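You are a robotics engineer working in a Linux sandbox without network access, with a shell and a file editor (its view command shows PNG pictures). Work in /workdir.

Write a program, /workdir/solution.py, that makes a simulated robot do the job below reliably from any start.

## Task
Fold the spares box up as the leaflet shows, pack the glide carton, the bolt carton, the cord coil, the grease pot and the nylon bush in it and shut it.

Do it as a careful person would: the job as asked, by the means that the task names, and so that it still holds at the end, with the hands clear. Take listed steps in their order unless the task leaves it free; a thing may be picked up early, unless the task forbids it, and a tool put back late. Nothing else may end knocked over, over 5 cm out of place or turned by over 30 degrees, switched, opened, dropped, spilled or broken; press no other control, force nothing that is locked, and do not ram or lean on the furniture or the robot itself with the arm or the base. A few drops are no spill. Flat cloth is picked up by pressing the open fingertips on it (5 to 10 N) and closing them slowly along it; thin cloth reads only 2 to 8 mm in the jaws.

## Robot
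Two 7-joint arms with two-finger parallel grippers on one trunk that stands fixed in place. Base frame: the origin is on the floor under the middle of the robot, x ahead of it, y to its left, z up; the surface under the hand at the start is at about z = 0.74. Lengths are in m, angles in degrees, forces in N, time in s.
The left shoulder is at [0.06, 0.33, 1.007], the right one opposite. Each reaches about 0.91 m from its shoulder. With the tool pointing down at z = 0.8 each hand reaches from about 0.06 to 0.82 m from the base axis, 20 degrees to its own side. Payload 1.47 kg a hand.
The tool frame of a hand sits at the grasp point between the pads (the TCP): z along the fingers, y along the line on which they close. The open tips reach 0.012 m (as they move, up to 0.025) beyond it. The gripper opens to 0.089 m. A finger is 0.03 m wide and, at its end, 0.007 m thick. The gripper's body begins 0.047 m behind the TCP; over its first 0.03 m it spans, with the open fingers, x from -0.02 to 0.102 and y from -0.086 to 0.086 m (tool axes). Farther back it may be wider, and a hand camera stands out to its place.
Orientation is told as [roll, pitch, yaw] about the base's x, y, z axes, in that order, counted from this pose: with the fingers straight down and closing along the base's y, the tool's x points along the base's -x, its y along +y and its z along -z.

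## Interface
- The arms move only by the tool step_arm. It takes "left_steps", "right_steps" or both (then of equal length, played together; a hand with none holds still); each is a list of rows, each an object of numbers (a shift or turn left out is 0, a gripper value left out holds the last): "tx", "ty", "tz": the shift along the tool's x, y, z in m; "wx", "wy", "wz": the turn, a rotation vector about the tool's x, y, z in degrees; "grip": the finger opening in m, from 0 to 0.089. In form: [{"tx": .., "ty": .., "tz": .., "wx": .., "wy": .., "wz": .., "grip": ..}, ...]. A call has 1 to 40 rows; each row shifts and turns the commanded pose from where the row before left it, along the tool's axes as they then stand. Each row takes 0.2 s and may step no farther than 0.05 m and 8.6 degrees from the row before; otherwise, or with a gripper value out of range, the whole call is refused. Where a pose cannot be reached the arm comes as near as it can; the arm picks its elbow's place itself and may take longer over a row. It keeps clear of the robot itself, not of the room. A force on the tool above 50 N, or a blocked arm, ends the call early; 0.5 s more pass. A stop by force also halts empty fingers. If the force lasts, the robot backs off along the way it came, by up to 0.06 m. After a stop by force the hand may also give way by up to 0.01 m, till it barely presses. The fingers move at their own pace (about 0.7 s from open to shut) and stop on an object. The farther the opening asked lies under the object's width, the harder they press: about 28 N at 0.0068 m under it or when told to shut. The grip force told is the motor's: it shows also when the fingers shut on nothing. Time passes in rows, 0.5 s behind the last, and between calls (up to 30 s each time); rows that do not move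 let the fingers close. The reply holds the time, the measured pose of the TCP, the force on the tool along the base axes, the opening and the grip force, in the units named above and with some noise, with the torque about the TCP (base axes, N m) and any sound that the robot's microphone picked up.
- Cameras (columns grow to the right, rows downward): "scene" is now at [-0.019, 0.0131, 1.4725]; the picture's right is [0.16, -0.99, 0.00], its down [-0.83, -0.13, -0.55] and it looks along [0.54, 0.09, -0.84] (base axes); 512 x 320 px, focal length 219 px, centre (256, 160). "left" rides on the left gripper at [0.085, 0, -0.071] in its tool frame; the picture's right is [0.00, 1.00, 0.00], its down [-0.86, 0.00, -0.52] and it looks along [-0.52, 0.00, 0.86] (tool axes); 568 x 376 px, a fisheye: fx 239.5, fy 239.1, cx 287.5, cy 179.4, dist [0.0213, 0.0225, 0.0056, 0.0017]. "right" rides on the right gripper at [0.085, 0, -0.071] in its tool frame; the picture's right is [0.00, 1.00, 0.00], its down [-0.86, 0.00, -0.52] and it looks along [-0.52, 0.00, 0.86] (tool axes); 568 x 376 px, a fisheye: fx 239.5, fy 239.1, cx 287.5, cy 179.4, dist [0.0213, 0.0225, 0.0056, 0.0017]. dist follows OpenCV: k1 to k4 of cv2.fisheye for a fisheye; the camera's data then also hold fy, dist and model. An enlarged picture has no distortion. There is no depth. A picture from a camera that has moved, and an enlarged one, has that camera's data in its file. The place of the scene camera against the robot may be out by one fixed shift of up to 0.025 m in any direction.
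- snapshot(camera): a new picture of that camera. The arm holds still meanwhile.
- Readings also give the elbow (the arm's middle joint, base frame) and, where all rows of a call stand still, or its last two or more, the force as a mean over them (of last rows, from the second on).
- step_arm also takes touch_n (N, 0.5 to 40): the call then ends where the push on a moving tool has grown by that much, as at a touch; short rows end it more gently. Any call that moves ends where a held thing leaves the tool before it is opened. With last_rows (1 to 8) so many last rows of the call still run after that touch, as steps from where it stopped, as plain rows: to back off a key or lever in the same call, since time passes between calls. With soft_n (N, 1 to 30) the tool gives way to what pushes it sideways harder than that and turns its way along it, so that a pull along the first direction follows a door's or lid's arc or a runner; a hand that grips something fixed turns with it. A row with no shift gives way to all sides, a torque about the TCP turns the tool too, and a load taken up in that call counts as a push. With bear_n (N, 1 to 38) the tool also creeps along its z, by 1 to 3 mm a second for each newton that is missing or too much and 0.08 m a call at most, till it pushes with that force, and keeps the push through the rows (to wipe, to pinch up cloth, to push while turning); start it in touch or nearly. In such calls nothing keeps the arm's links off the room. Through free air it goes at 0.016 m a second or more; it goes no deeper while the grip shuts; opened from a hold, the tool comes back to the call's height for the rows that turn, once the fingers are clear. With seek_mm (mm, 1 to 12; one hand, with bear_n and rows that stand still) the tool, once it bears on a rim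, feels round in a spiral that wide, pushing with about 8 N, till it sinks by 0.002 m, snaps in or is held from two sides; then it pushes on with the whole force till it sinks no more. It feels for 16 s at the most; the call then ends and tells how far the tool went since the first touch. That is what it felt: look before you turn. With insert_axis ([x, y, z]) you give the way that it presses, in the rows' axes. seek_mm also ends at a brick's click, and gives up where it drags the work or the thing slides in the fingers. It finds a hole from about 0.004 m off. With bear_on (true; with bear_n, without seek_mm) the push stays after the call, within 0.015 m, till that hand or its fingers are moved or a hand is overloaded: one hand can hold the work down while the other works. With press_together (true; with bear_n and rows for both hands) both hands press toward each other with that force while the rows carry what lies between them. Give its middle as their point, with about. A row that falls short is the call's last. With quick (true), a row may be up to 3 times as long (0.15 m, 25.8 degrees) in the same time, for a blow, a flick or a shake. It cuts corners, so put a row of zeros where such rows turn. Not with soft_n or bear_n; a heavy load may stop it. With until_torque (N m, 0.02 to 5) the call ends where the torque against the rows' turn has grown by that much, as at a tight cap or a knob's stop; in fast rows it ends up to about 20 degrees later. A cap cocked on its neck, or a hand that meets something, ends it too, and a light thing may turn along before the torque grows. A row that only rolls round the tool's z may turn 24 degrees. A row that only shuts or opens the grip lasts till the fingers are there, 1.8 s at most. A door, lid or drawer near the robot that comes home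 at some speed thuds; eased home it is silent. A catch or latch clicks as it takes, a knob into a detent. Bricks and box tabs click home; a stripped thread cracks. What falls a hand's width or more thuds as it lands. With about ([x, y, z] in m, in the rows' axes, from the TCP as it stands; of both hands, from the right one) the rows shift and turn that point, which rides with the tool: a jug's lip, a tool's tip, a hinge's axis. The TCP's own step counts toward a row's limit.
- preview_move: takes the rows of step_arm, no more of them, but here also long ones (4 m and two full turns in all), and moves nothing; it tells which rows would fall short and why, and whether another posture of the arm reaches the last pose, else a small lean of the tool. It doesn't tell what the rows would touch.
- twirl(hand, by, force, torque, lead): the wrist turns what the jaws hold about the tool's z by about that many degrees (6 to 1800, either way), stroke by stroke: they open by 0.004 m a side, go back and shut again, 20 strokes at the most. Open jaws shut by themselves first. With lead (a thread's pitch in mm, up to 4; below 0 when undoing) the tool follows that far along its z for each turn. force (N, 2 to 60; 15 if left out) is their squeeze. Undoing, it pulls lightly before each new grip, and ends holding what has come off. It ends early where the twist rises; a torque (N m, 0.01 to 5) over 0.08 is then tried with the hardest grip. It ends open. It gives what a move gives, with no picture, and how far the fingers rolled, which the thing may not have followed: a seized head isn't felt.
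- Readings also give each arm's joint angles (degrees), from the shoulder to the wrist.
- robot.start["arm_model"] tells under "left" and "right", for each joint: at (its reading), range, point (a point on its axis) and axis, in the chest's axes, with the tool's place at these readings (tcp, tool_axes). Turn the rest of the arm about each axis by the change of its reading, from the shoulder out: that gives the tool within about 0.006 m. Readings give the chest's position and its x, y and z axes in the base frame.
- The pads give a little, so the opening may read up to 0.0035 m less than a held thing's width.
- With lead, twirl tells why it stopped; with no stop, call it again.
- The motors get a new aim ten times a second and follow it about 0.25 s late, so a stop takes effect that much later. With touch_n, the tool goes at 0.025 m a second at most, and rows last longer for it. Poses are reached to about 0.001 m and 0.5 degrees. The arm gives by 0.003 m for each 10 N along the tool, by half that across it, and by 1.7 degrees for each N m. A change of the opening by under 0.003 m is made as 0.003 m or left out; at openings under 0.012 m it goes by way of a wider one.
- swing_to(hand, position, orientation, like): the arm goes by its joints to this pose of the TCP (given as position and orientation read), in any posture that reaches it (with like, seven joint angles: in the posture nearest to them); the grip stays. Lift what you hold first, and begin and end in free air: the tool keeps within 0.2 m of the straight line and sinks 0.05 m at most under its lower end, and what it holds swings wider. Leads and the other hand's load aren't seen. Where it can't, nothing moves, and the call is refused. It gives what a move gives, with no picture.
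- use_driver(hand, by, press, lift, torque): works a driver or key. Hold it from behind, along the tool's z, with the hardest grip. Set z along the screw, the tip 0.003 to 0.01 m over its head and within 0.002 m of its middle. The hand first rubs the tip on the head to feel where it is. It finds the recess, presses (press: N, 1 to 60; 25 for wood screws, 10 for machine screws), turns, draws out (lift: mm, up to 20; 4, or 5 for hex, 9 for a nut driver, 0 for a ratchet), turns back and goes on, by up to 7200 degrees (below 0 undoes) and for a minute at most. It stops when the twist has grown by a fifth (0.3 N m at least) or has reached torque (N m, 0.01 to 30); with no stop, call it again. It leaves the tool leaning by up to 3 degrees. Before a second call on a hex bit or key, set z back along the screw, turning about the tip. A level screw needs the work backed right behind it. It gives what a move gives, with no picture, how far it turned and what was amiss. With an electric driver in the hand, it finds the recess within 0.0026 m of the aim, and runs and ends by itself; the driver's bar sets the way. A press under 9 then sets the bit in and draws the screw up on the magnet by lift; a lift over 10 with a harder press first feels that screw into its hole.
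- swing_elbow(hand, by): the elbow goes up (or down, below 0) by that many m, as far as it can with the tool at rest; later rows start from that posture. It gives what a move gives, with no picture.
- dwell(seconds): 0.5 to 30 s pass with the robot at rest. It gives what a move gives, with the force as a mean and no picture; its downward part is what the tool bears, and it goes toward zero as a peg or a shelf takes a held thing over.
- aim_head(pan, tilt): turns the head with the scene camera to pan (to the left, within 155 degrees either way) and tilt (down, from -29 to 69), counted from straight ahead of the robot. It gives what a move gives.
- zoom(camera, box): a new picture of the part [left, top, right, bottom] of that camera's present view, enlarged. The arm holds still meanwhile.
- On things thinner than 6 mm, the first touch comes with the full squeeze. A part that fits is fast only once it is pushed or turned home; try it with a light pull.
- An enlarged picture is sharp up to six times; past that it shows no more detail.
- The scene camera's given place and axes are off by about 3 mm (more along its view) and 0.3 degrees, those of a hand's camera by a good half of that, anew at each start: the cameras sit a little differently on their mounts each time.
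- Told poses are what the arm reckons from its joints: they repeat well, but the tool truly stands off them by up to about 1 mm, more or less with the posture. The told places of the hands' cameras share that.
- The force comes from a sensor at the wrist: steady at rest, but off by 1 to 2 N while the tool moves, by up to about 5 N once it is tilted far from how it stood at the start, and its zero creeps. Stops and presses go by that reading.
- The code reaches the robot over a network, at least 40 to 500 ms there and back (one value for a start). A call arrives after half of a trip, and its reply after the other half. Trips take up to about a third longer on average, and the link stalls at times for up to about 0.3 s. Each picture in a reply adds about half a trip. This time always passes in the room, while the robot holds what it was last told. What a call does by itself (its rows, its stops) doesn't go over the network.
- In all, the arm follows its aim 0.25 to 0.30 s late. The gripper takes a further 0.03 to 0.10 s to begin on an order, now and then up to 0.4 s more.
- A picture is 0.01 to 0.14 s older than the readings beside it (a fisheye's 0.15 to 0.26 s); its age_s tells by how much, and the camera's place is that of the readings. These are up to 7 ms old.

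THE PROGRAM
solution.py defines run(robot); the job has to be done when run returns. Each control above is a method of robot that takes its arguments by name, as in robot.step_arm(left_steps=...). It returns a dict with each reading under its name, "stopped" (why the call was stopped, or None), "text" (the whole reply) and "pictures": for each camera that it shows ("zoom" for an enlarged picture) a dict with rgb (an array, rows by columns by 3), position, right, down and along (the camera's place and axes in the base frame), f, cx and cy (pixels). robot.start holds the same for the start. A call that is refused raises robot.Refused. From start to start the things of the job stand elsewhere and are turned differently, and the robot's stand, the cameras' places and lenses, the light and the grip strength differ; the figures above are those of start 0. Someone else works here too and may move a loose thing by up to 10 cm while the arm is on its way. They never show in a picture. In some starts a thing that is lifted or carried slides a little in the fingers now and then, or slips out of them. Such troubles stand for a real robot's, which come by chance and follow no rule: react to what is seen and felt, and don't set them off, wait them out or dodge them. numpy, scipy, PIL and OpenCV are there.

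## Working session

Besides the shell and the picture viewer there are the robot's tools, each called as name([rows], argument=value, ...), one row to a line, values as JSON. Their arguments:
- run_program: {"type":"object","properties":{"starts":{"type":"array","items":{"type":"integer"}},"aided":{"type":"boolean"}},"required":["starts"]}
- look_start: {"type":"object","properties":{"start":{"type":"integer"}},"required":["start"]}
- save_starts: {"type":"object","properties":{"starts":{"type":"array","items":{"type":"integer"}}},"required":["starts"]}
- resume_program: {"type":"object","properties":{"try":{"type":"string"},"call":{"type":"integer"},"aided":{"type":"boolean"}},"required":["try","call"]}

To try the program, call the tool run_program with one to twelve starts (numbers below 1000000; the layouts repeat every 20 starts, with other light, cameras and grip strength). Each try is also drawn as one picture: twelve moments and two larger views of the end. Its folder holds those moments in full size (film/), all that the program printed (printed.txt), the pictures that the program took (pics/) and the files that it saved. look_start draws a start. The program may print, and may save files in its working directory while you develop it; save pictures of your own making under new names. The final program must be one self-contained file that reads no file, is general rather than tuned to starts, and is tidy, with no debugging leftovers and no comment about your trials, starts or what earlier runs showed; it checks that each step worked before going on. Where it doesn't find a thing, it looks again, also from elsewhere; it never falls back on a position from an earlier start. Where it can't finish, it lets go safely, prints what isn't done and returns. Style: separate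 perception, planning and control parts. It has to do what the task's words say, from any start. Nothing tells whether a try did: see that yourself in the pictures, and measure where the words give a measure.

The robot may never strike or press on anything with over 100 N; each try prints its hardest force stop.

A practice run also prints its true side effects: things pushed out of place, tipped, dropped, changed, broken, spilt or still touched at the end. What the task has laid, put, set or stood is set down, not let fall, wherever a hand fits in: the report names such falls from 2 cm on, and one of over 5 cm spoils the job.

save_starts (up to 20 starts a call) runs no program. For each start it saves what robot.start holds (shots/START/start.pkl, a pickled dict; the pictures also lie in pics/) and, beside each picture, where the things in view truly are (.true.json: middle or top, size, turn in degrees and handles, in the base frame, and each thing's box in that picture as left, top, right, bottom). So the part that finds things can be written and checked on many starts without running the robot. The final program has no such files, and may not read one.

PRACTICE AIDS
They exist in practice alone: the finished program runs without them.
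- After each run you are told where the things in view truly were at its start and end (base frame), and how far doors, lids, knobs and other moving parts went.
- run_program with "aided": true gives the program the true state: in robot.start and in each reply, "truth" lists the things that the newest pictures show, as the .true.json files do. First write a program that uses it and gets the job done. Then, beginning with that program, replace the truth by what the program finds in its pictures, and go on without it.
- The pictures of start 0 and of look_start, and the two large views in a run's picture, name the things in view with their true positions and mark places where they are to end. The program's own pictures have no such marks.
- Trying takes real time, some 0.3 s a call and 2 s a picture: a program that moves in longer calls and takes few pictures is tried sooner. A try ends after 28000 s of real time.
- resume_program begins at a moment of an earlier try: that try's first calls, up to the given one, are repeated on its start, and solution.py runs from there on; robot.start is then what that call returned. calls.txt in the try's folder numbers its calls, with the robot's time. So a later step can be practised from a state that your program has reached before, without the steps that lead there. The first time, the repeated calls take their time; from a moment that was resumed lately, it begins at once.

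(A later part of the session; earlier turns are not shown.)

```bash
cd /workdir; ls; ls dev; wc -l dev/*.py; cat dev/lib0.py; cat dev/lib1.py
```

```text
dev
pics
runs
shots
solution.py
start0
blank.npy
e.py
kin.py
lib0.py
lib1.py
mk.sh
model.py
prim.py
prim_041.py
rect.py
    3 dev/e.py
   38 dev/kin.py
   18 dev/lib0.py
  143 dev/lib1.py
    1 dev/model.py
  209 dev/prim.py
  209 dev/prim_041.py
   19 dev/rect.py
  640 total
import numpy as np, pickle, json
from scipy.spatial.transform import Rotation as Rot
from PIL import Image
R0=np.diag([-1.,1,-1])
def E(r,p,y): return Rot.from_euler('xyz',[r,p,y],degrees=True).as_matrix()@R0
def pose(r,h):
    return np.array(r[h+'_position']), E(*r[h+'_orientation'])
def rows(p0,Ra,p1,Rb,grip=None,step=0.04,turn=8):
    rv=Rot.from_matrix(Ra.T@Rb).as_rotvec()
    n=int(max(1,np.ceil(np.linalg.norm(p1-p0)/step),np.ceil(np.degrees(np.linalg.norm(rv))/turn)))
    out=[]
    for i in range(n):
        R=Ra@Rot.from_rotvec(rv*i/n).as_matrix()
        t=R.T@(p1-p0)/n; w=np.degrees(rv/n)
        d=dict(tx=t[0],ty=t[1],tz=t[2],wx=w[0],wy=w[1],wz=w[2])
        if grip is not None: d['grip']=grip
        out.append({k:float(v) for k,v in d.items()})
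    return out
np.set_printoptions(precision=1,suppress=True,linewidth=160)
def best_posture(K,p,R,near=None,n=24,seed=0):
    rng=np.random.default_rng(seed); best=None
    for k in range(n):
        q=np.radians([70,-30,-50,115,-20,70,0])+rng.normal(0,1,7)*np.radians([40,15,40,10,40,20,100])
        q,ok=K.ik(p,R,np.clip(q,K.lo,K.hi),centre=0.3)
        if not ok: continue
        P=K.fk(q)[2]
        margin=np.minimum(q-K.lo,K.hi-q).min()
        sc=min(margin,0.7)+1.5*min(P[3][2]-1.0,0.22)+1.0*min(P[3][1]*K.sign-0.33,0.1)
        if best is None or sc>best[0]: best=(sc,q)
    return None if best is None else best[1]
def rpy(R): return [float(x) for x in Rot.from_matrix(R@R0).as_euler('xyz',degrees=True)]
def Rx(a): return Rot.from_euler('x',a,degrees=True).as_matrix()
def Ry(a): return Rot.from_euler('y',a,degrees=True).as_matrix()
def Rz(a): return Rot.from_euler('z',a,degrees=True).as_matrix()
def tool(yaw,lu=0,lv=0):
    """yaw about z; top leans lu degrees toward +u, lv toward +v"""
    return Rx(-lv)@Ry(lu)@Rz(yaw)@R0
def ext(g): return float(np.interp(g,[0,10,20,30,40,50,60,75,89],[24.3,24.7,24.7,24.4,23.7,22.6,21,17.3,12.2]))
sind=lambda a:np.sin(np.radians(a)); cosd=lambda a:np.cos(np.radians(a))
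SHORT={'left side':'LS','right side':'RS','left front ear':'LFE','right front ear':'RFE','left back ear':'LBE','right back ear':'RBE','front wall':'FW','wall top':'WT','inner wall':'IW','back wall':'BW','lid':'LID','left lid wing':'LW','right lid wing':'RW','lid flap':'FL'}
class Bot:
    def __init__(s,robot):
        s.robot=robot; s.r=robot.start; s.T={}; s.pics=[]; s.note(s.r)
        s.K={h:Kin(robot.start if 'arm_model' in robot.start else MODEL,h) for h in ('left','right')}
        s.cmd={h:pose(s.r,h) for h in ('left','right')}
        s.g={h:s.r[h+'_grip_width']*1000 for h in ('left','right')}
        s.scene=None
    def note(s,r):
        for t in r.get('truth',[]) or []: s.T[t['name']]=t
    def look(s):
        z=s.robot.snapshot(camera='scene'); s.note(z); s.scene=z['pictures']['scene']
    def frame(s):
        b=s.T['spares box']; c=np.array(b['centre'])
        L=[(0,86.5,'left side'),(0,-86.5,'right side'),(-74,0,'front wall'),(74,0,'back wall')]
        if 'spares box back wall' in s.T and abs(s.ang('BW'))<3: L+=[(122,0,'lid'),(260,0,'lid flap')]
        L=[(complex(u,v)/1000,complex(*s.T['spares box '+n]['pivot'][:2])) for u,v,n in L if 'spares box '+n in s.T]+[(0,complex(*c[:2]))]
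        a,w=np.array(L).T; k=((w-w.mean())*np.conj(a-a.mean())).sum(); k/=abs(k); o=w.mean()-k*a.mean()
        s.o=np.array([o.real,o.imag,0.74]); s.A=Rz(np.degrees(np.angle(k)))
    def pose(s,h): return pose(s.r,h)
    def local(s,h,cmd=False):
        p,R=s.cmd[h] if cmd else s.pose(h); R=s.A.T@R
        return s.A.T@(p-s.o)*1000+R[:,2]*ext(s.g[h]),R
    def W(s,p): return s.o+s.A@np.array(p)/1000
    def world(s,p,R,g): return s.W(np.array(p,float)-R[:,2]*ext(g)),s.A@R
    def show(s,tag='',hands=('left','right')):
        b=s.T['spares box']; d=s.A.T@(np.array(b['centre'])-s.o)*1000
        out=f"{tag}:"
        for h in hands: out+=f" {h[0].upper()}{s.local(h)[0]} F{s.A.T@s.r[h+'_force']}"
        out+=f" box{d}y{b['yaw']}t{b['tilt']} "+' '.join(f"{v}{s.T['spares box '+k]['now']:.0f}" for k,v in SHORT.items() if 'spares box '+k in s.T and abs(s.T['spares box '+k]['now'])>0.6)
        if getattr(s,'only',None): out=out[:out.index(' box')]+f" box{d[:2]}y{b['yaw']:.0f}t{b['tilt']} "+' '.join(f"{k}{s.ang(k):.0f}" for k in s.only if 'spares box '+{v:k for k,v in SHORT.items()}[k] in s.T)
        print(out)
    def expand(s,h,way,step,turn):
        p,R=s.cmd[h]; out=[]
        for w in way:
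            Rl=w[1] if len(w)>1 and w[1] is not None else s.A.T@R
            g=w[2] if len(w)>2 else None
            if g is not None: s.g[h]=g
            p1,R1=s.world(w[0],Rl,s.g[h]); rv=rotvec(R.T@R1)
            n=int(max(1,np.ceil(np.linalg.norm(p1-p)*1000/step),np.ceil(np.degrees(np.linalg.norm(rv))/turn)))
            out+=[(p+(p1-p)*i/n,R@Rot.from_rotvec(rv*i/n).as_matrix(),g) for i in range(1,n+1)]; p,R=p1,R1
        return out
    def sync(s,*hs):
        for h in hs: s.cmd[h]=s.pose(h)
    def send(s,paths,**kw):
        st={}
        for h,path in paths.items():
            p,R=s.cmd[h]; st[h+'_steps']=[]
            for p1,R1,g in path:
                t=R.T@(p1-p); w=np.degrees(rotvec(R.T@R1)); t*=min(1,0.049/max(np.linalg.norm(t),1e-9)); w*=min(1,8.5/max(np.linalg.norm(w),1e-9))
                d=dict(zip(('tx','ty','tz','wx','wy','wz'),map(float,np.r_[t,w]))) if np.linalg.norm(t)>1e-7 or np.linalg.norm(w)>1e-5 else {}
                if g is not None: d['grip']=float(g)/1000
                st[h+'_steps'].append(d); p,R=p+R@t,R@Rot.from_rotvec(np.radians(w)).as_matrix()
            s.cmd[h]=(p,R)
        s.r=s.robot.step_arm(**st,**kw); s.note(s.r)
        extra=[l for l in s.r['text'].split('\n') if not l.startswith(('stops so far','clock','left_','right_','chest','head','left joints','right joints'))]
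        if extra and 'touch_n' not in kw: print('  #',' '.join(extra)[:200])
    def move(s,left=None,right=None,step=40,turn=8,rest=0,**kw):
        import re
        rw={h:s.expand(h,w,step,turn) for h,w in (('left',left),('right',right)) if w}
        n=max(map(len,rw.values()))+rest
        for h in rw: rw[h]=rw[h]+[rw[h][-1][:2]+(None,)]*(n-len(rw[h]))
        i=0
        while i<n:
            idle={h:s.cmd[h] for h in s.cmd if h not in rw}
            s.send({h:w[i:i+40] for h,w in rw.items()},**kw)
            if not s.r['stopped']: i+=40; continue
            why=s.r['stopped']; txt=s.r['text']; s.sync('left','right')
            for h,c in idle.items():
                if np.linalg.norm(c[0]-s.cmd[h][0])>0.003:
                    p=s.cmd[h][0]; s.send({h:[(p+(c[0]-p)*min(1,k/4),c[1],None) for k in range(1,7)]})
            if 'left the tool' not in txt: break
            i+=int(re.search(r'stopped in row (\d+)',txt).group(1))-1 or 1
        for h in rw:
            p1,R1=s.pose(h); e=(p1-s.cmd[h][0])*1000
            ea=np.degrees(np.linalg.norm(rotvec(R1@s.cmd[h][1].T)))
            if np.linalg.norm(e)>3+np.linalg.norm(s.r[h+'_force'])/1.0 or ea>6:
                if 'touch_n' not in kw: print('  !',h,s.A.T@e,round(ea,1))
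                s.cmd[h]=(p1,R1)
    def go(s,h,way,**kw): s.move(**{h:way},**kw)
    def wait(s,t): s.r=s.robot.dwell(seconds=t); s.note(s.r)
    def by(s,h,d,**kw):
        p,R=s.local(h,True); s.move(**{h:[(p+d,R)]},**kw)
    def swing(s,h,tip,R):
        p,R=s.world(tip,R,s.g[h])
        q=best_posture(s.K[h],np.array(p),R)
        s.r=s.robot.swing_to(hand=h,position=[float(x) for x in p],orientation=rpy(R),like=[float(x) for x in np.degrees(q)])
        s.cmd[h]=s.pose(h)
        print('swing',h,np.round(np.degrees(q)),s.r['stopped'])
    def zoom_at(s,cam,P,half,tag=''):
        if cam=='scene':
            if s.scene is None: s.look()
            pic=s.scene
        else:
            p,R=s.pose(cam)
            pic=dict(position=p+R@[0.085,0,-0.071],right=R@[0,1,0],down=R@[-0.856,0,-0.517],along=R@[-0.517,0,0.856],f=239.5,fy=239.5,cx=287.5,cy=179.4,model='fisheye',dist=[0.0213,0.0225,0.0056,0.0017])
        W,H=(512,320) if cam=='scene' else (568,376)
        cx,cy=project(pic,s.W(P)); hx=half*1.6 if cam=='scene' else half
        box=[int(max(0,cx-hx)),int(max(0,cy-half)),int(min(W,cx+hx)),int(min(H,cy+half))]
        z=s.robot.zoom(camera=cam,box=box); s.note(z)
        s.pics.append((tag,z['pictures']['zoom'],{k:v for k,v in s.r.items() if k.startswith(('left','right'))}))
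        return z['pictures']['zoom']
    def F(s,h): return s.A.T@np.array(s.r[h+'_force'])-s.bias.get(h,0)
    bias={}
    def tare(s,h): s.bias[h]=s.A.T@np.array(s.r[h+'_force'])
    def ang(s,k): return s.T['spares box '+{v:k for k,v in SHORT.items()}[k]]['now']
    def press(s,h,N):
        """straight down with N newton, keeping the tip where it touched"""
        s.tare(h); s.by(h,[0,0,-15],step=1.5,touch_n=2)
        p0=s.local(h)[0]
        for k in range(8):
            f=s.F(h)
            if abs(f[2]-N)<1.5: break
            s.by(h,[f[0]/6,f[1]/6,-np.clip((N-f[2])/3,-4,4)],rest=2)
        s.slid=s.local(h)[0]-p0

U,V,Z=np.eye(3)
def pad(point,R,g,side):
    """pose whose finger on that side has the lower edge of its pad at point"""
    y=R[:,1]*np.sign(R[:,1]@side)
    return (np.array(point,float)-y*g/2,R,g)
HAND={1:'left',-1:'right'}
```

```bash
cd /workdir; cat dev/prim.py
```

```text
def ready(b):
    b.move(left=[((0,170,200),tool(y),40) for y in (0,90,180)],right=[((0,-170,200),tool(-y),40) for y in (0,90,180)])
    b.sync('left','right')
def hold_above(b,s,u,v,lu=0,lv=22,yaw=180):
    R=tool(s*yaw,lu,s*lv); h=HAND[s]
    b.go(h,[((u,v,90),R,0)]); b.sync(h); b.go(h,[((u,v,14),R,0)],rest=2)
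def unhold(b,s):
    h=HAND[s]; b.by(h,[0,0,12],step=4); b.sync(h); b.by(h,[0,0,80])
def side(b,s):
    W,H=HAND[s],HAND[-s]; g=40; out=s*V
    R=tool(180*s,0,6*s)
    b.go(W,[pad((0,s*141,90),R,g,out)]); b.sync(W)
    hold_above(b,-s,0,-s*16)
    b.go(W,[pad((0,s*141,7),R,g,out)],rest=2); b.tare(W)
    b.by(W,[0,0,-12],step=1.5,touch_n=2)
    b.press(H,26); b.frame()
    b.by(W,[0,-s*12,-0.3],step=2,rest=2)
    for k in range(4):
        f=b.F(W)
        if abs(f[1]*s-11)<1.2: break
        b.by(W,[0,s*(f[1]*s-11)/1.8,0],rest=2)
    b.show('in')
    p0=b.local(W,True)[0]
    b.go(W,[(p0+[0,-s*47.5*(1-cosd(t)),47.5*sind(t)],R) for t in np.arange(2,41,2)],rest=2); b.show('lift',[W])
    b.by(W,[0,s*28,0],step=5); b.sync(W)
    c=lambda t,r=38:pad((0,s*(86.5+r*cosd(t)+1.4*sind(t)),1.4+r*sind(t)-1.4*cosd(t)),tool(180*s,0,s*np.interp(t,[90,134],[4,15])),float(np.interp(t,[20,70],[50,26])),out)
    b.go(W,[pad((0,s*142,3),R,50,out)],step=10); b.show('rel',[W])
    b.go(W,[pad((0,s*131,3),R,50,out)]+[c(t) for t in np.arange(15,137,5)],step=4,rest=2); b.show('over')
    b.wait(30)
    b.go(W,[c(t) for t in np.arange(125,70,-10)]+[pad((0,s*106,40),R,36,out),pad((0,s*106,100),R,36,out)]); b.show('done')
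def ear(b,s,e,phi,hold=5):
    """s: left/right, e: back(+1)/front(-1)"""
    W=HAND[s]; R=tool(180*s); z=22; r=33
    def at(a,m,g,z=z): return pad((e*(71+a+15.5),s*(86.5-m),z),R,g,-s*V)
    g=60
    b.go(W,[at(r-3,-36,g,90)]); b.sync(W); b.go(W,[at(r-3,-36,g),at(r-3,-12,g)],step=15)
    b.go(W,[at(r*cosd(t),r*sind(t)-8*cosd(min(t,90)),g) for t in np.arange(0,121,10)],step=6)
    way=[]
    for t in np.linspace(125,phi,6):
        m=r*sind(t)+1.5
        way.append(at(r*cosd(t),m,max(12.5,m+1.4+(phi-t)*0.4)))
    b.go(W,way,step=3,rest=3); b.show('pinch',[W]); print(b.r[W+'_grip_width'],b.r[W+'_gripper_force'])
    b.wait(hold)
    b.go(W,[at(r*cosd(150),r+2,r+5),at(r*cosd(120),r+2,r+5),at(r*cosd(120),r+2,r+5,90)],step=10); b.show('ear',[W])
def ears(b,s):
    hold_above(b,-s,0,-s*16); b.press(HAND[-s],20); b.frame()
    ear(b,s,-1,160)
    b.go(HAND[s],[((-70,s*150,110),None),((90,s*150,110),None)])
    ear(b,s,1,164)
def push_to(b,h,d,N,k=1.8):
    for i in range(5):
        f=-b.F(h)@d
        if abs(f-N)<1.0: break
        b.by(h,d*np.clip((N-f)/k,-5,5),rest=2)
def carry(b,x,y,heading,v=90):
    h='left'; R=tool(180)
    b.go(h,[((0,v+3,100),R,40)]); b.sync(h); b.go(h,[((0,v+2,16),R,40)],step=20)
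    b.go(h,[((0,v-3,16),R,0)],rest=3)
    o,A=b.o,b.A; b.o=np.array([x,y,0.74]); b.A=Rz(heading)
    b.go(h,[((0,v-3,16),R,0)],step=10,turn=3,rest=2)
    b.go(h,[((0,v,16),R,30)],rest=2); b.go(h,[((0,v,100),R,30)]); b.show('carried',[h])
def pinch_wall(b,s,u=15,v=90,z=13):
    h=HAND[s]; R=tool(180*s)
    b.go(h,[((u,s*(v+2),100),R,40)]); b.sync(h); b.go(h,[((u,s*(v+1),z),R,40)],step=20)
    b.go(h,[((u,s*86.5,z),R,0)],rest=3)
    b.grip=(np.array([u,s*86.5,z]),R)
def pitch(b,a,u0,dz=0):
    """tool pose with the blank pitched by a (front up positive) about u=u0"""
    p,R=b.grip; c=np.array([u0,0,0]); Q=Ry(a)
    return (c+Q@(p-c)+[0,0,dz],Q@R)
PROFILE=np.array([(-6.2,0),(6.2,0),(-12.7,8),(12.7,8)])
def shut_touch(point,n,tau):
    """tip (u,z) of shut fingers leaning tau toward -u that touch the plane with normal n at point"""
    P=PROFILE@np.array([[cosd(tau),sind(tau)],[-sind(tau),cosd(tau)]]); n=np.array(n)
    return np.array(point)-n*(P@n).min()
def front_roll(b):
    W='left'; v=20
    def shut(c,tau): return (np.array([c[0],v,c[1]]),tool(270,-tau),0)
    def inner(c,tau,g):
        R=tool(270,-tau); y=R[:,1]*np.sign(R[:,1]@U)
        return (np.array([c[0],v,c[1]])-y*(g/2+3.1),R,float(g))
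    def A(t,back=0):
        tau=np.interp(t,[30,80],[12,20]); k=np.interp(t,[12,30,60,90],[12,10.7,10.7,15])+back
        return shut((-74-99.5*cosd(t)+18*sind(tau)-k*cosd(tau),max(4,1.4+99.5*sind(t)-18*cosd(tau)-k*sind(tau))),tau)
    def surf(t,r):
        h=np.interp(t,[0,90],[-74,-67]); n=np.array([-cosd(t),sind(t)])
        return np.array([h+r*sind(t),49.4+r*cosd(t)])+1.4*n,n
    B=lambda t,tau=20:shut(shut_touch(*surf(t,np.interp(t,[0,90],[34,32])),tau),tau)
    def C(t,extra=0):
        p,n=surf(t,np.interp(t,[95,180],[36,31])); tau=np.interp(t,[110,165],[20,0])
        c=p+3.1*np.array([cosd(tau),sind(tau)])
        return inner(c,tau,max((c[0]+75.4)/cosd(tau)-3.1+extra,9))
    p,R,g=A(12,14)
    b.go(W,[((-150,60,120),tool(225),g),(p+[0,0,80],R,g)]); b.sync(W)
    b.go('right',[pitch(b,5.5,74)],turn=1,rest=2); b.go(W,[(p,R,g)],step=20); b.tare(W)
    b.go(W,[A(12)],step=3,rest=2); b.show('in',[W])
    b.go('right',[pitch(b,0,74,-2.5)],turn=1,rest=2); b.show('flat',[W])
    b.go(W,[A(t) for t in np.arange(12,91,3)],step=6,rest=2); b.show('A',[W])
    b.go(W,[B(t) for t in np.arange(10,51,10)],step=4,rest=2); b.show('B50',[W])
    b.go(W,[B(t) for t in np.arange(60,91,10)]+[B(95,8),B(95,-6)],step=4,rest=2); b.show('B95',[W])
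    c=B(95,-6)[0][[0,2]]+[3.1,-0.3]
    b.go(W,[inner(c,-6,g) for g in np.arange(12,61,4)],rest=2); b.show('open',[W])
    b.go(W,[inner(c,t,60) for t in np.arange(-6,21,4)]+[C(97,e) for e in (12,8,4,1)],rest=2); b.show('strad',[W])
    for lo in (100,130,160):
        b.go(W,[C(t,1) for t in np.arange(lo,min(lo+30,181),4)],step=4,rest=2); b.show(f'C{lo+28}',[W]); print(b.r['left_grip_width'],b.r['left_gripper_force'])
    p,R=b.local(W,True)
    b.go(W,[(p,R,0)],rest=4); b.show('squeeze',[W]); print(b.r['left_grip_width'],b.r['left_gripper_force'])
    b.go(W,[(p,R,30)],rest=4); b.show('open',[W])

def release_wall(b,s):
    h=HAND[s]; p,R=b.local(h,True); b.go(h,[(p,R,24)],rest=2); b.sync(h); b.by(h,[0,0,90])
def flap_fold(b,W,hinge,out,yaw,L,over,hold,H,hpos,hs,lean=15):
    """edge-lift a flat panel of length L about the hinge point, out = outward unit vector"""
    g=40; hinge=np.array(hinge,float)
    T=lambda a:tool(yaw,a*out[0],a*out[1])
    R=T(6); P=lambda d,z:hinge+out*d+Z*z
    b.go(W,[pad(P(L+7,100),R,g,out)]); b.sync(W)
    if hpos is not None: hold_above(b,hs,*hpos)
    b.go(W,[pad(P(L+7,4),R,g,out)],rest=3); b.tare(W)
    if hpos is not None: b.press(H,26)
    b.go(W,[pad(P(L+7,1),R,g,out)],rest=3); land(b,W)
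    b.by(W,-out*12-Z*0.3,step=2,rest=2); push_to(b,W,-out,11); b.show('in',[W])
    p0=b.local(W,True)[0]
    b.go(W,[(p0-out*L*(1-cosd(t))+Z*L*sind(t),R) for t in np.arange(2,41,2)],rest=2); b.show('lift',[W])
    b.by(W,out*24,step=5); b.sync(W)
    r=L-8
    c=lambda t:pad(P(r*cosd(t)+1.4*sind(t),1.4+r*sind(t)-1.4*cosd(t)),T(np.interp(t,[90,134,150],[4,15,lean])),float(np.interp(t,[20,70],[44,22])),out)
    b.go(W,[pad(P(L+8,3),R,44,out)],step=10)
    b.go(W,[pad(P(L-3,3),R,44,out)]+[c(t) for t in np.r_[np.arange(15,over,5),over]],step=4,rest=2); b.show('over',[W])
    if hold: b.wait(hold)
    b.go(W,[c(t) for t in np.arange(over-10,over*0.5-5,-10)]+[pad(P(L,45),R,36,out),pad(P(L,100),R,36,out)]); b.show('done',[W])

def land(b,h,N=2.0):
    for k in range(8):
        f=b.F(h)[2]
        if abs(f-N)<0.9: break
        b.by(h,[0,0,-1.0 if f<0.6 else (f-N)/3.0],rest=3)
    b.show('land',[h])
def hook_pose(th,ve,s=126):
    tau=np.interp(th,[10,50],[35,50]); a=np.interp(th,[10,50,90],[14,22,27])
    c=np.array([74+s*cosd(th)+1.4*sind(th),ve,1.4+s*sind(th)-1.4*cosd(th)])
    d=np.array([0,-sind(tau),-cosd(tau)]); w=np.array([0,-cosd(tau),sind(tau)])
    return (c+d*a-w*15.5+U*np.interp(th,[0,60,90],[6.2,7,12.7]),tool(270,0,tau),0)
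CORNERS=np.array([(x,y,0) for x in (-15.5,15.5) for y in (-6.2,6.2)]+[(x,y,-8) for x in (-8,8) for y in (-12.7,12.7)])
def touch3(point,n,R):
    n=np.array(n,float); return (np.array(point,float)-n*((CORNERS@R.T)@n).min(),R,0)

def back_wall(b):
    h='right'; R=tool(0); u=0; ve=122.5
    b.go(h,[((u,-88,100),R,40)]); b.sync(h); b.go(h,[((u,-87,13),R,40)],step=20); b.go(h,[((u,-86.5,13),R,0)],rest=3)
    b.grip=(np.array([u,-86.5,13]),R)
    p,Rl,g=hook_pose(16,ve)
    b.go('left',[((200,170,130),tool(225),0),(p+[0,30,60],Rl,0)]); b.sync('left'); b.go('left',[(p+[0,30,0],Rl,0)])
    b.go(h,[pitch(b,-9,-74)],turn=1,rest=2); b.tare('left')
    b.go('left',[(p,Rl,0)],step=6,rest=2); b.show('under',['left'])
    b.go(h,[pitch(b,0,-74,-1.5)],turn=1,rest=2); b.show('flat')
    b.go('left',[hook_pose(t,ve) for t in np.arange(16,81,4)],step=10,rest=2); b.show(80)
    for t in (86,90,94,98):
        b.go('left',[hook_pose(t,ve)],step=10,rest=2); b.show(t)
    b.wait(10)
    b.go('left',[hook_pose(t,ve) for t in np.arange(90,29,-6)],step=10,rest=2)
    b.by('left',[0,50,0]); b.sync('left'); release_wall(b,-1)
def lid_frame(b):
    L=[(74,0,'back wall'),(122,0,'lid'),(260,0,'lid flap')]
    L=[(complex(u,v)/1000,complex(*b.T['spares box '+n]['pivot'][:2])) for u,v,n in L if 'spares box '+n in b.T]
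    a,w=np.array(L).T; k=((w-w.mean())*np.conj(a-a.mean())).sum(); k/=abs(k); o=w.mean()-k*a.mean()
    b.o=np.array([o.real,o.imag,0.74]); b.A=Rz(np.degrees(np.angle(k))); print('lid frame',b.o*1000,np.degrees(np.angle(k)))
def rear(b):
    R=tool(270); s=100
    def at(t):
        n=np.array([-sind(t),0,cosd(t)]); return touch3(np.array([74+s*cosd(t),0,s*sind(t)])+2.8*n,n,R)
    b.go('left',[((160,170,200),tool(270,0,25),0),(at(55)[0]+[0,0,110],R,0)]); b.sync('left')
    b.go('left',[at(55)]); b.go('left',[at(t) for t in np.arange(52,0,-3)],step=6,rest=2); b.show('reared',['left'])
    b.by('left',[0,0,130])
def lower(b):
    R=tool(180)
    def at(t):
        n=np.array([sind(t),0,cosd(t)]); return (np.array([74-144*cosd(t),0,144*sind(t)])+50.8*n,R,0)
    b.go('left',[((100,150,200),R,0),(at(55)[0]+[0,0,40],R,0)]); b.sync('left')
    b.go('left',[at(t) for t in np.r_[np.arange(52,1,-2.5),1]],step=8,rest=2); b.show('lowered',['left'])
    b.by('left',[0,0,100])
def shut_lid(b):
    RL=tool(180,0,22); robot=b.robot; vl=0; vr=0
    b.go('left',[((200,170,220),RL,0),((260,vl,220),RL,0)]); b.sync('left')
    b.go('right',[((-20,-150,140),tool(-y),0) for y in (90,0)]); b.sync('right')
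    b.look(); b.frame(); b.show('free')
    RH=tool(0,-25,-25); RR=tool(0,0,-20)
    b.go('right',[((-74,-70,100),RH,0)]); b.sync('right'); b.go('right',[((-74,-70,64),RH,0)],rest=2)
    b.press('right',20); b.show('held')
    def edge(th): return ((74+186*cosd(th)+17,vl,1.4+186*sind(th)-22),RL,0)
    def face(e,r):
        n=np.array([sind(e),0,cosd(e)])
        return touch3(np.array([74-r*cosd(e),vl,49.4+r*sind(e)])+0.4*n,n,RL)
    def guide(u,z): return ((u-15.5,vr,z+2.2),RR,0)
    def see(t): b.note(robot.snapshot(camera='right')); b.show(t)
    b.go('left',[((260,vl,95),RL,0)]+[edge(t) for t in np.arange(36,91,3)],step=15,rest=2)
    b.go('left',[face(e,np.interp(e,[45,90],[95,115])) for e in np.arange(90,44,-5)],step=10,rest=2); see(45)
    b.go('left',[face(e,np.interp(e,[25,45],[55,95])) for e in np.arange(43,24,-2)],step=5,rest=2); see(25)
    b.by('right',[-3,-3,10],step=3); b.sync('right'); b.by('right',[-50,0,4]); b.go('right',[((-135,vr,66),RR,0)]); see('front')
    b.go('right',[guide(-90,66)],step=10)
    for u,z in ((-82,60),(-74,55),(-66,53.5),(-60,54)):
        b.go('right',[guide(u,z)],step=3,rest=2); see(f'u{u}')
    for e in (20,15,11):
        b.go('left',[face(e,55)],step=2,rest=2); see(f'e{e}')
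    b.by('right',[-25,0,2],step=5); see('away')
    for e in (6,2,-2,-6):
        b.go('left',[face(e,55)],step=2,rest=2); see(e)
        if np.linalg.norm(b.r['left_force'])>25: break
    b.by('left',[0,0,30],step=3); see('off'); b.by('left',[0,100,60]); b.by('right',[-10,-60,60]); b.wait(30); b.look(); see('end')
```

```bash
cd /workdir; cat dev/model.py dev/kin.py dev/rect.py
```

```text
MODEL={'arm_model': {'left': {'at': [36.62, -8.23, -17.34, 123.85, -2.77, 64.05, -159.37], 'range': [[-175.0, 175.0], [-116.0, 118.0], [-175.0, 175.0], [-3.0, 181.0], [-175.0, 175.0], [-95.0, 178.0], [-175.0, 175.0]], 'point': [[0.06, 0.33, 0.0], [0.06, 0.33, 0.0], [0.0263, 0.355, 0.29], [0.0755, 0.338, 0.2972], [0.3967, 0.221, 0.2168], [0.3967, 0.221, 0.2168], [0.4678, 0.1942, 0.1198]], 'axis': [[0.0, 0.0, -1.0], [0.5965, 0.8026, 0.0], [0.1149, -0.0854, -0.9897], [0.3326, 0.9421, -0.0427], [-0.8414, 0.3169, 0.4378], [0.3528, 0.9357, 0.0008], [0.0, -0.0008, 1.0]], 'slides': [False, False, False, False, False, False, False], 'tcp': [0.4678, 0.1944, -0.03], 'tool_axes': [[-1.0, 0.0005, 0.0], [0.0005, 1.0, 0.0008], [0.0, 0.0008, -1.0]]}, 'right': {'at': [114.28, -41.38, -89.16, 100.84, -41.88, 82.39, -147.81], 'range': [[-175.0, 175.0], [-116.0, 118.0], [-175.0, 175.0], [-3.0, 181.0], [-175.0, 175.0], [-95.0, 178.0], [-175.0, 175.0]], 'point': [[0.06, -0.33, 0.0], [0.06, -0.33, 0.0], [0.1396, -0.5066, 0.2199], [0.1873, -0.4844, 0.2204], [0.5087, -0.3437, 0.2325], [0.5087, -0.3437, 0.2325], [0.5732, -0.3033, 0.1356]], 'axis': [[0.0, 0.0, 1.0], [-0.9115, -0.4112, 0.0], [0.2718, -0.6026, 0.7503], [-0.3218, 0.6779, 0.661], [0.8397, 0.5269, -0.1316], [-0.5317, 0.8469, -0.0011], [0.0013, -0.0005, -1.0]], 'slides': [False, False, False, False, False, False, False], 'tcp': [0.5734, -0.3034, -0.0142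], 'tool_axes': [[-1.0, 0.0012, -0.0013], [0.0012, 1.0, -0.0005], [0.0013, -0.0005, -1.0]]}}, 'chest position': [-0.0, 0.0, 1.0071], 'chest axes': [[1.0, 0.0, 0.0], [0.0, 1.0, 0.0], [0.0, 0.0, 1.0]]}
import numpy as np
from scipy.spatial.transform import Rotation as Rot
def axis_turn(a,t):
    K=np.array([[0,-a[2],a[1]],[a[2],0,-a[0]],[-a[1],a[0],0]])
    return np.eye(3)+np.sin(t)*K+(1-np.cos(t))*K@K
def rotvec(R):
    v=np.array([R[2,1]-R[1,2],R[0,2]-R[2,0],R[1,0]-R[0,1]])/2
    s=np.linalg.norm(v); c=(np.trace(R)-1)/2
    if c<-0.99: return Rot.from_matrix(R).as_rotvec()
    return v*(np.arctan2(s,c)/s if s>1e-9 else 1)
class Kin:
    def __init__(s,start,h):
        m=start['arm_model'][h]; c=np.array(start['chest position']); A=np.array(start['chest axes']).T
        s.q0=np.radians(m['at']); s.lo,s.hi=np.radians(m['range']).T
        s.pt=c+np.array(m['point'])@A.T; s.ax=np.array(m['axis'])@A.T; s.ax/=np.linalg.norm(s.ax,axis=1)[:,None]
        s.p=c+A@m['tcp']; s.R=Rot.from_matrix(A@np.array(m['tool_axes']).T).as_matrix()
        s.sign=1 if h=='left' else -1
    def fk(s,q):
        R=np.eye(3); t=np.zeros(3); P=np.zeros((7,3)); Ax=np.zeros((7,3))
        for i in range(7):
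            P[i]=R@s.pt[i]+t; Ax[i]=R@s.ax[i]
            Ri=axis_turn(s.ax[i],q[i]-s.q0[i])
            t=t+R@(s.pt[i]-Ri@s.pt[i]); R=R@Ri
        return R@s.p+t,R@s.R,P,Ax
    def ik(s,p,R,q,iters=40,centre=0.0):
        q=q.copy()
        for k in range(iters):
            pp,RR,P,Ax=s.fk(q)
            e=np.r_[p-pp,0.3*rotvec(R@RR.T)]
            if np.linalg.norm(e)<1e-4 and (centre==0 or k>iters-8): return q,True
            J=np.vstack([np.cross(Ax,pp-P).T,0.3*Ax.T])
            Ji=J.T@np.linalg.inv(J@J.T+1e-4*np.eye(6))
            d=Ji@e
            if centre and k<iters-8:
                x=(2*q-s.lo-s.hi)/(s.hi-s.lo)
                d-=(np.eye(7)-Ji@J)@(centre*x**5)
            q=np.clip(q+d*min(1,0.4/np.abs(d).max()),s.lo,s.hi)
        return q,np.linalg.norm(e)<1e-3
import numpy as np, cv2, pickle
def project(pic,P):
    d=P-pic['position']
    x=d@pic['right'];y=d@pic['down'];z=d@pic['along']
    if pic.get('model')=='fisheye':
        r=np.hypot(x,y); th=np.arctan2(r,z); k=pic['dist']
        td=th*(1+k[0]*th**2+k[1]*th**4+k[2]*th**6+k[3]*th**8)
        s=td/np.maximum(r,1e-9)
        return np.stack([pic['cx']+pic['f']*x*s,pic['cy']+pic['fy']*y*s],-1)
    z=np.maximum(z,1e-6)
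    return np.stack([pic['cx']+pic['f']*x/z,pic['cy']+pic.get('fy',pic['f'])*y/z],-1)
def rectify(pic,c,a,ur,vr,res,z):
    u=np.array([np.cos(a),np.sin(a),0]); v=np.array([-np.sin(a),np.cos(a),0])
    U,V=np.meshgrid(np.arange(ur[0],ur[1],res),np.arange(vr[1],vr[0],-res))
    P=np.array([c[0],c[1],z])+U[...,None]*u+V[...,None]*v
    px=project(pic,P).astype(np.float32)
    im=cv2.remap(pic['rgb'],px[...,0],px[...,1],cv2.INTER_CUBIC)
    h,w=pic['rgb'].shape[:2]
    return im,px
```

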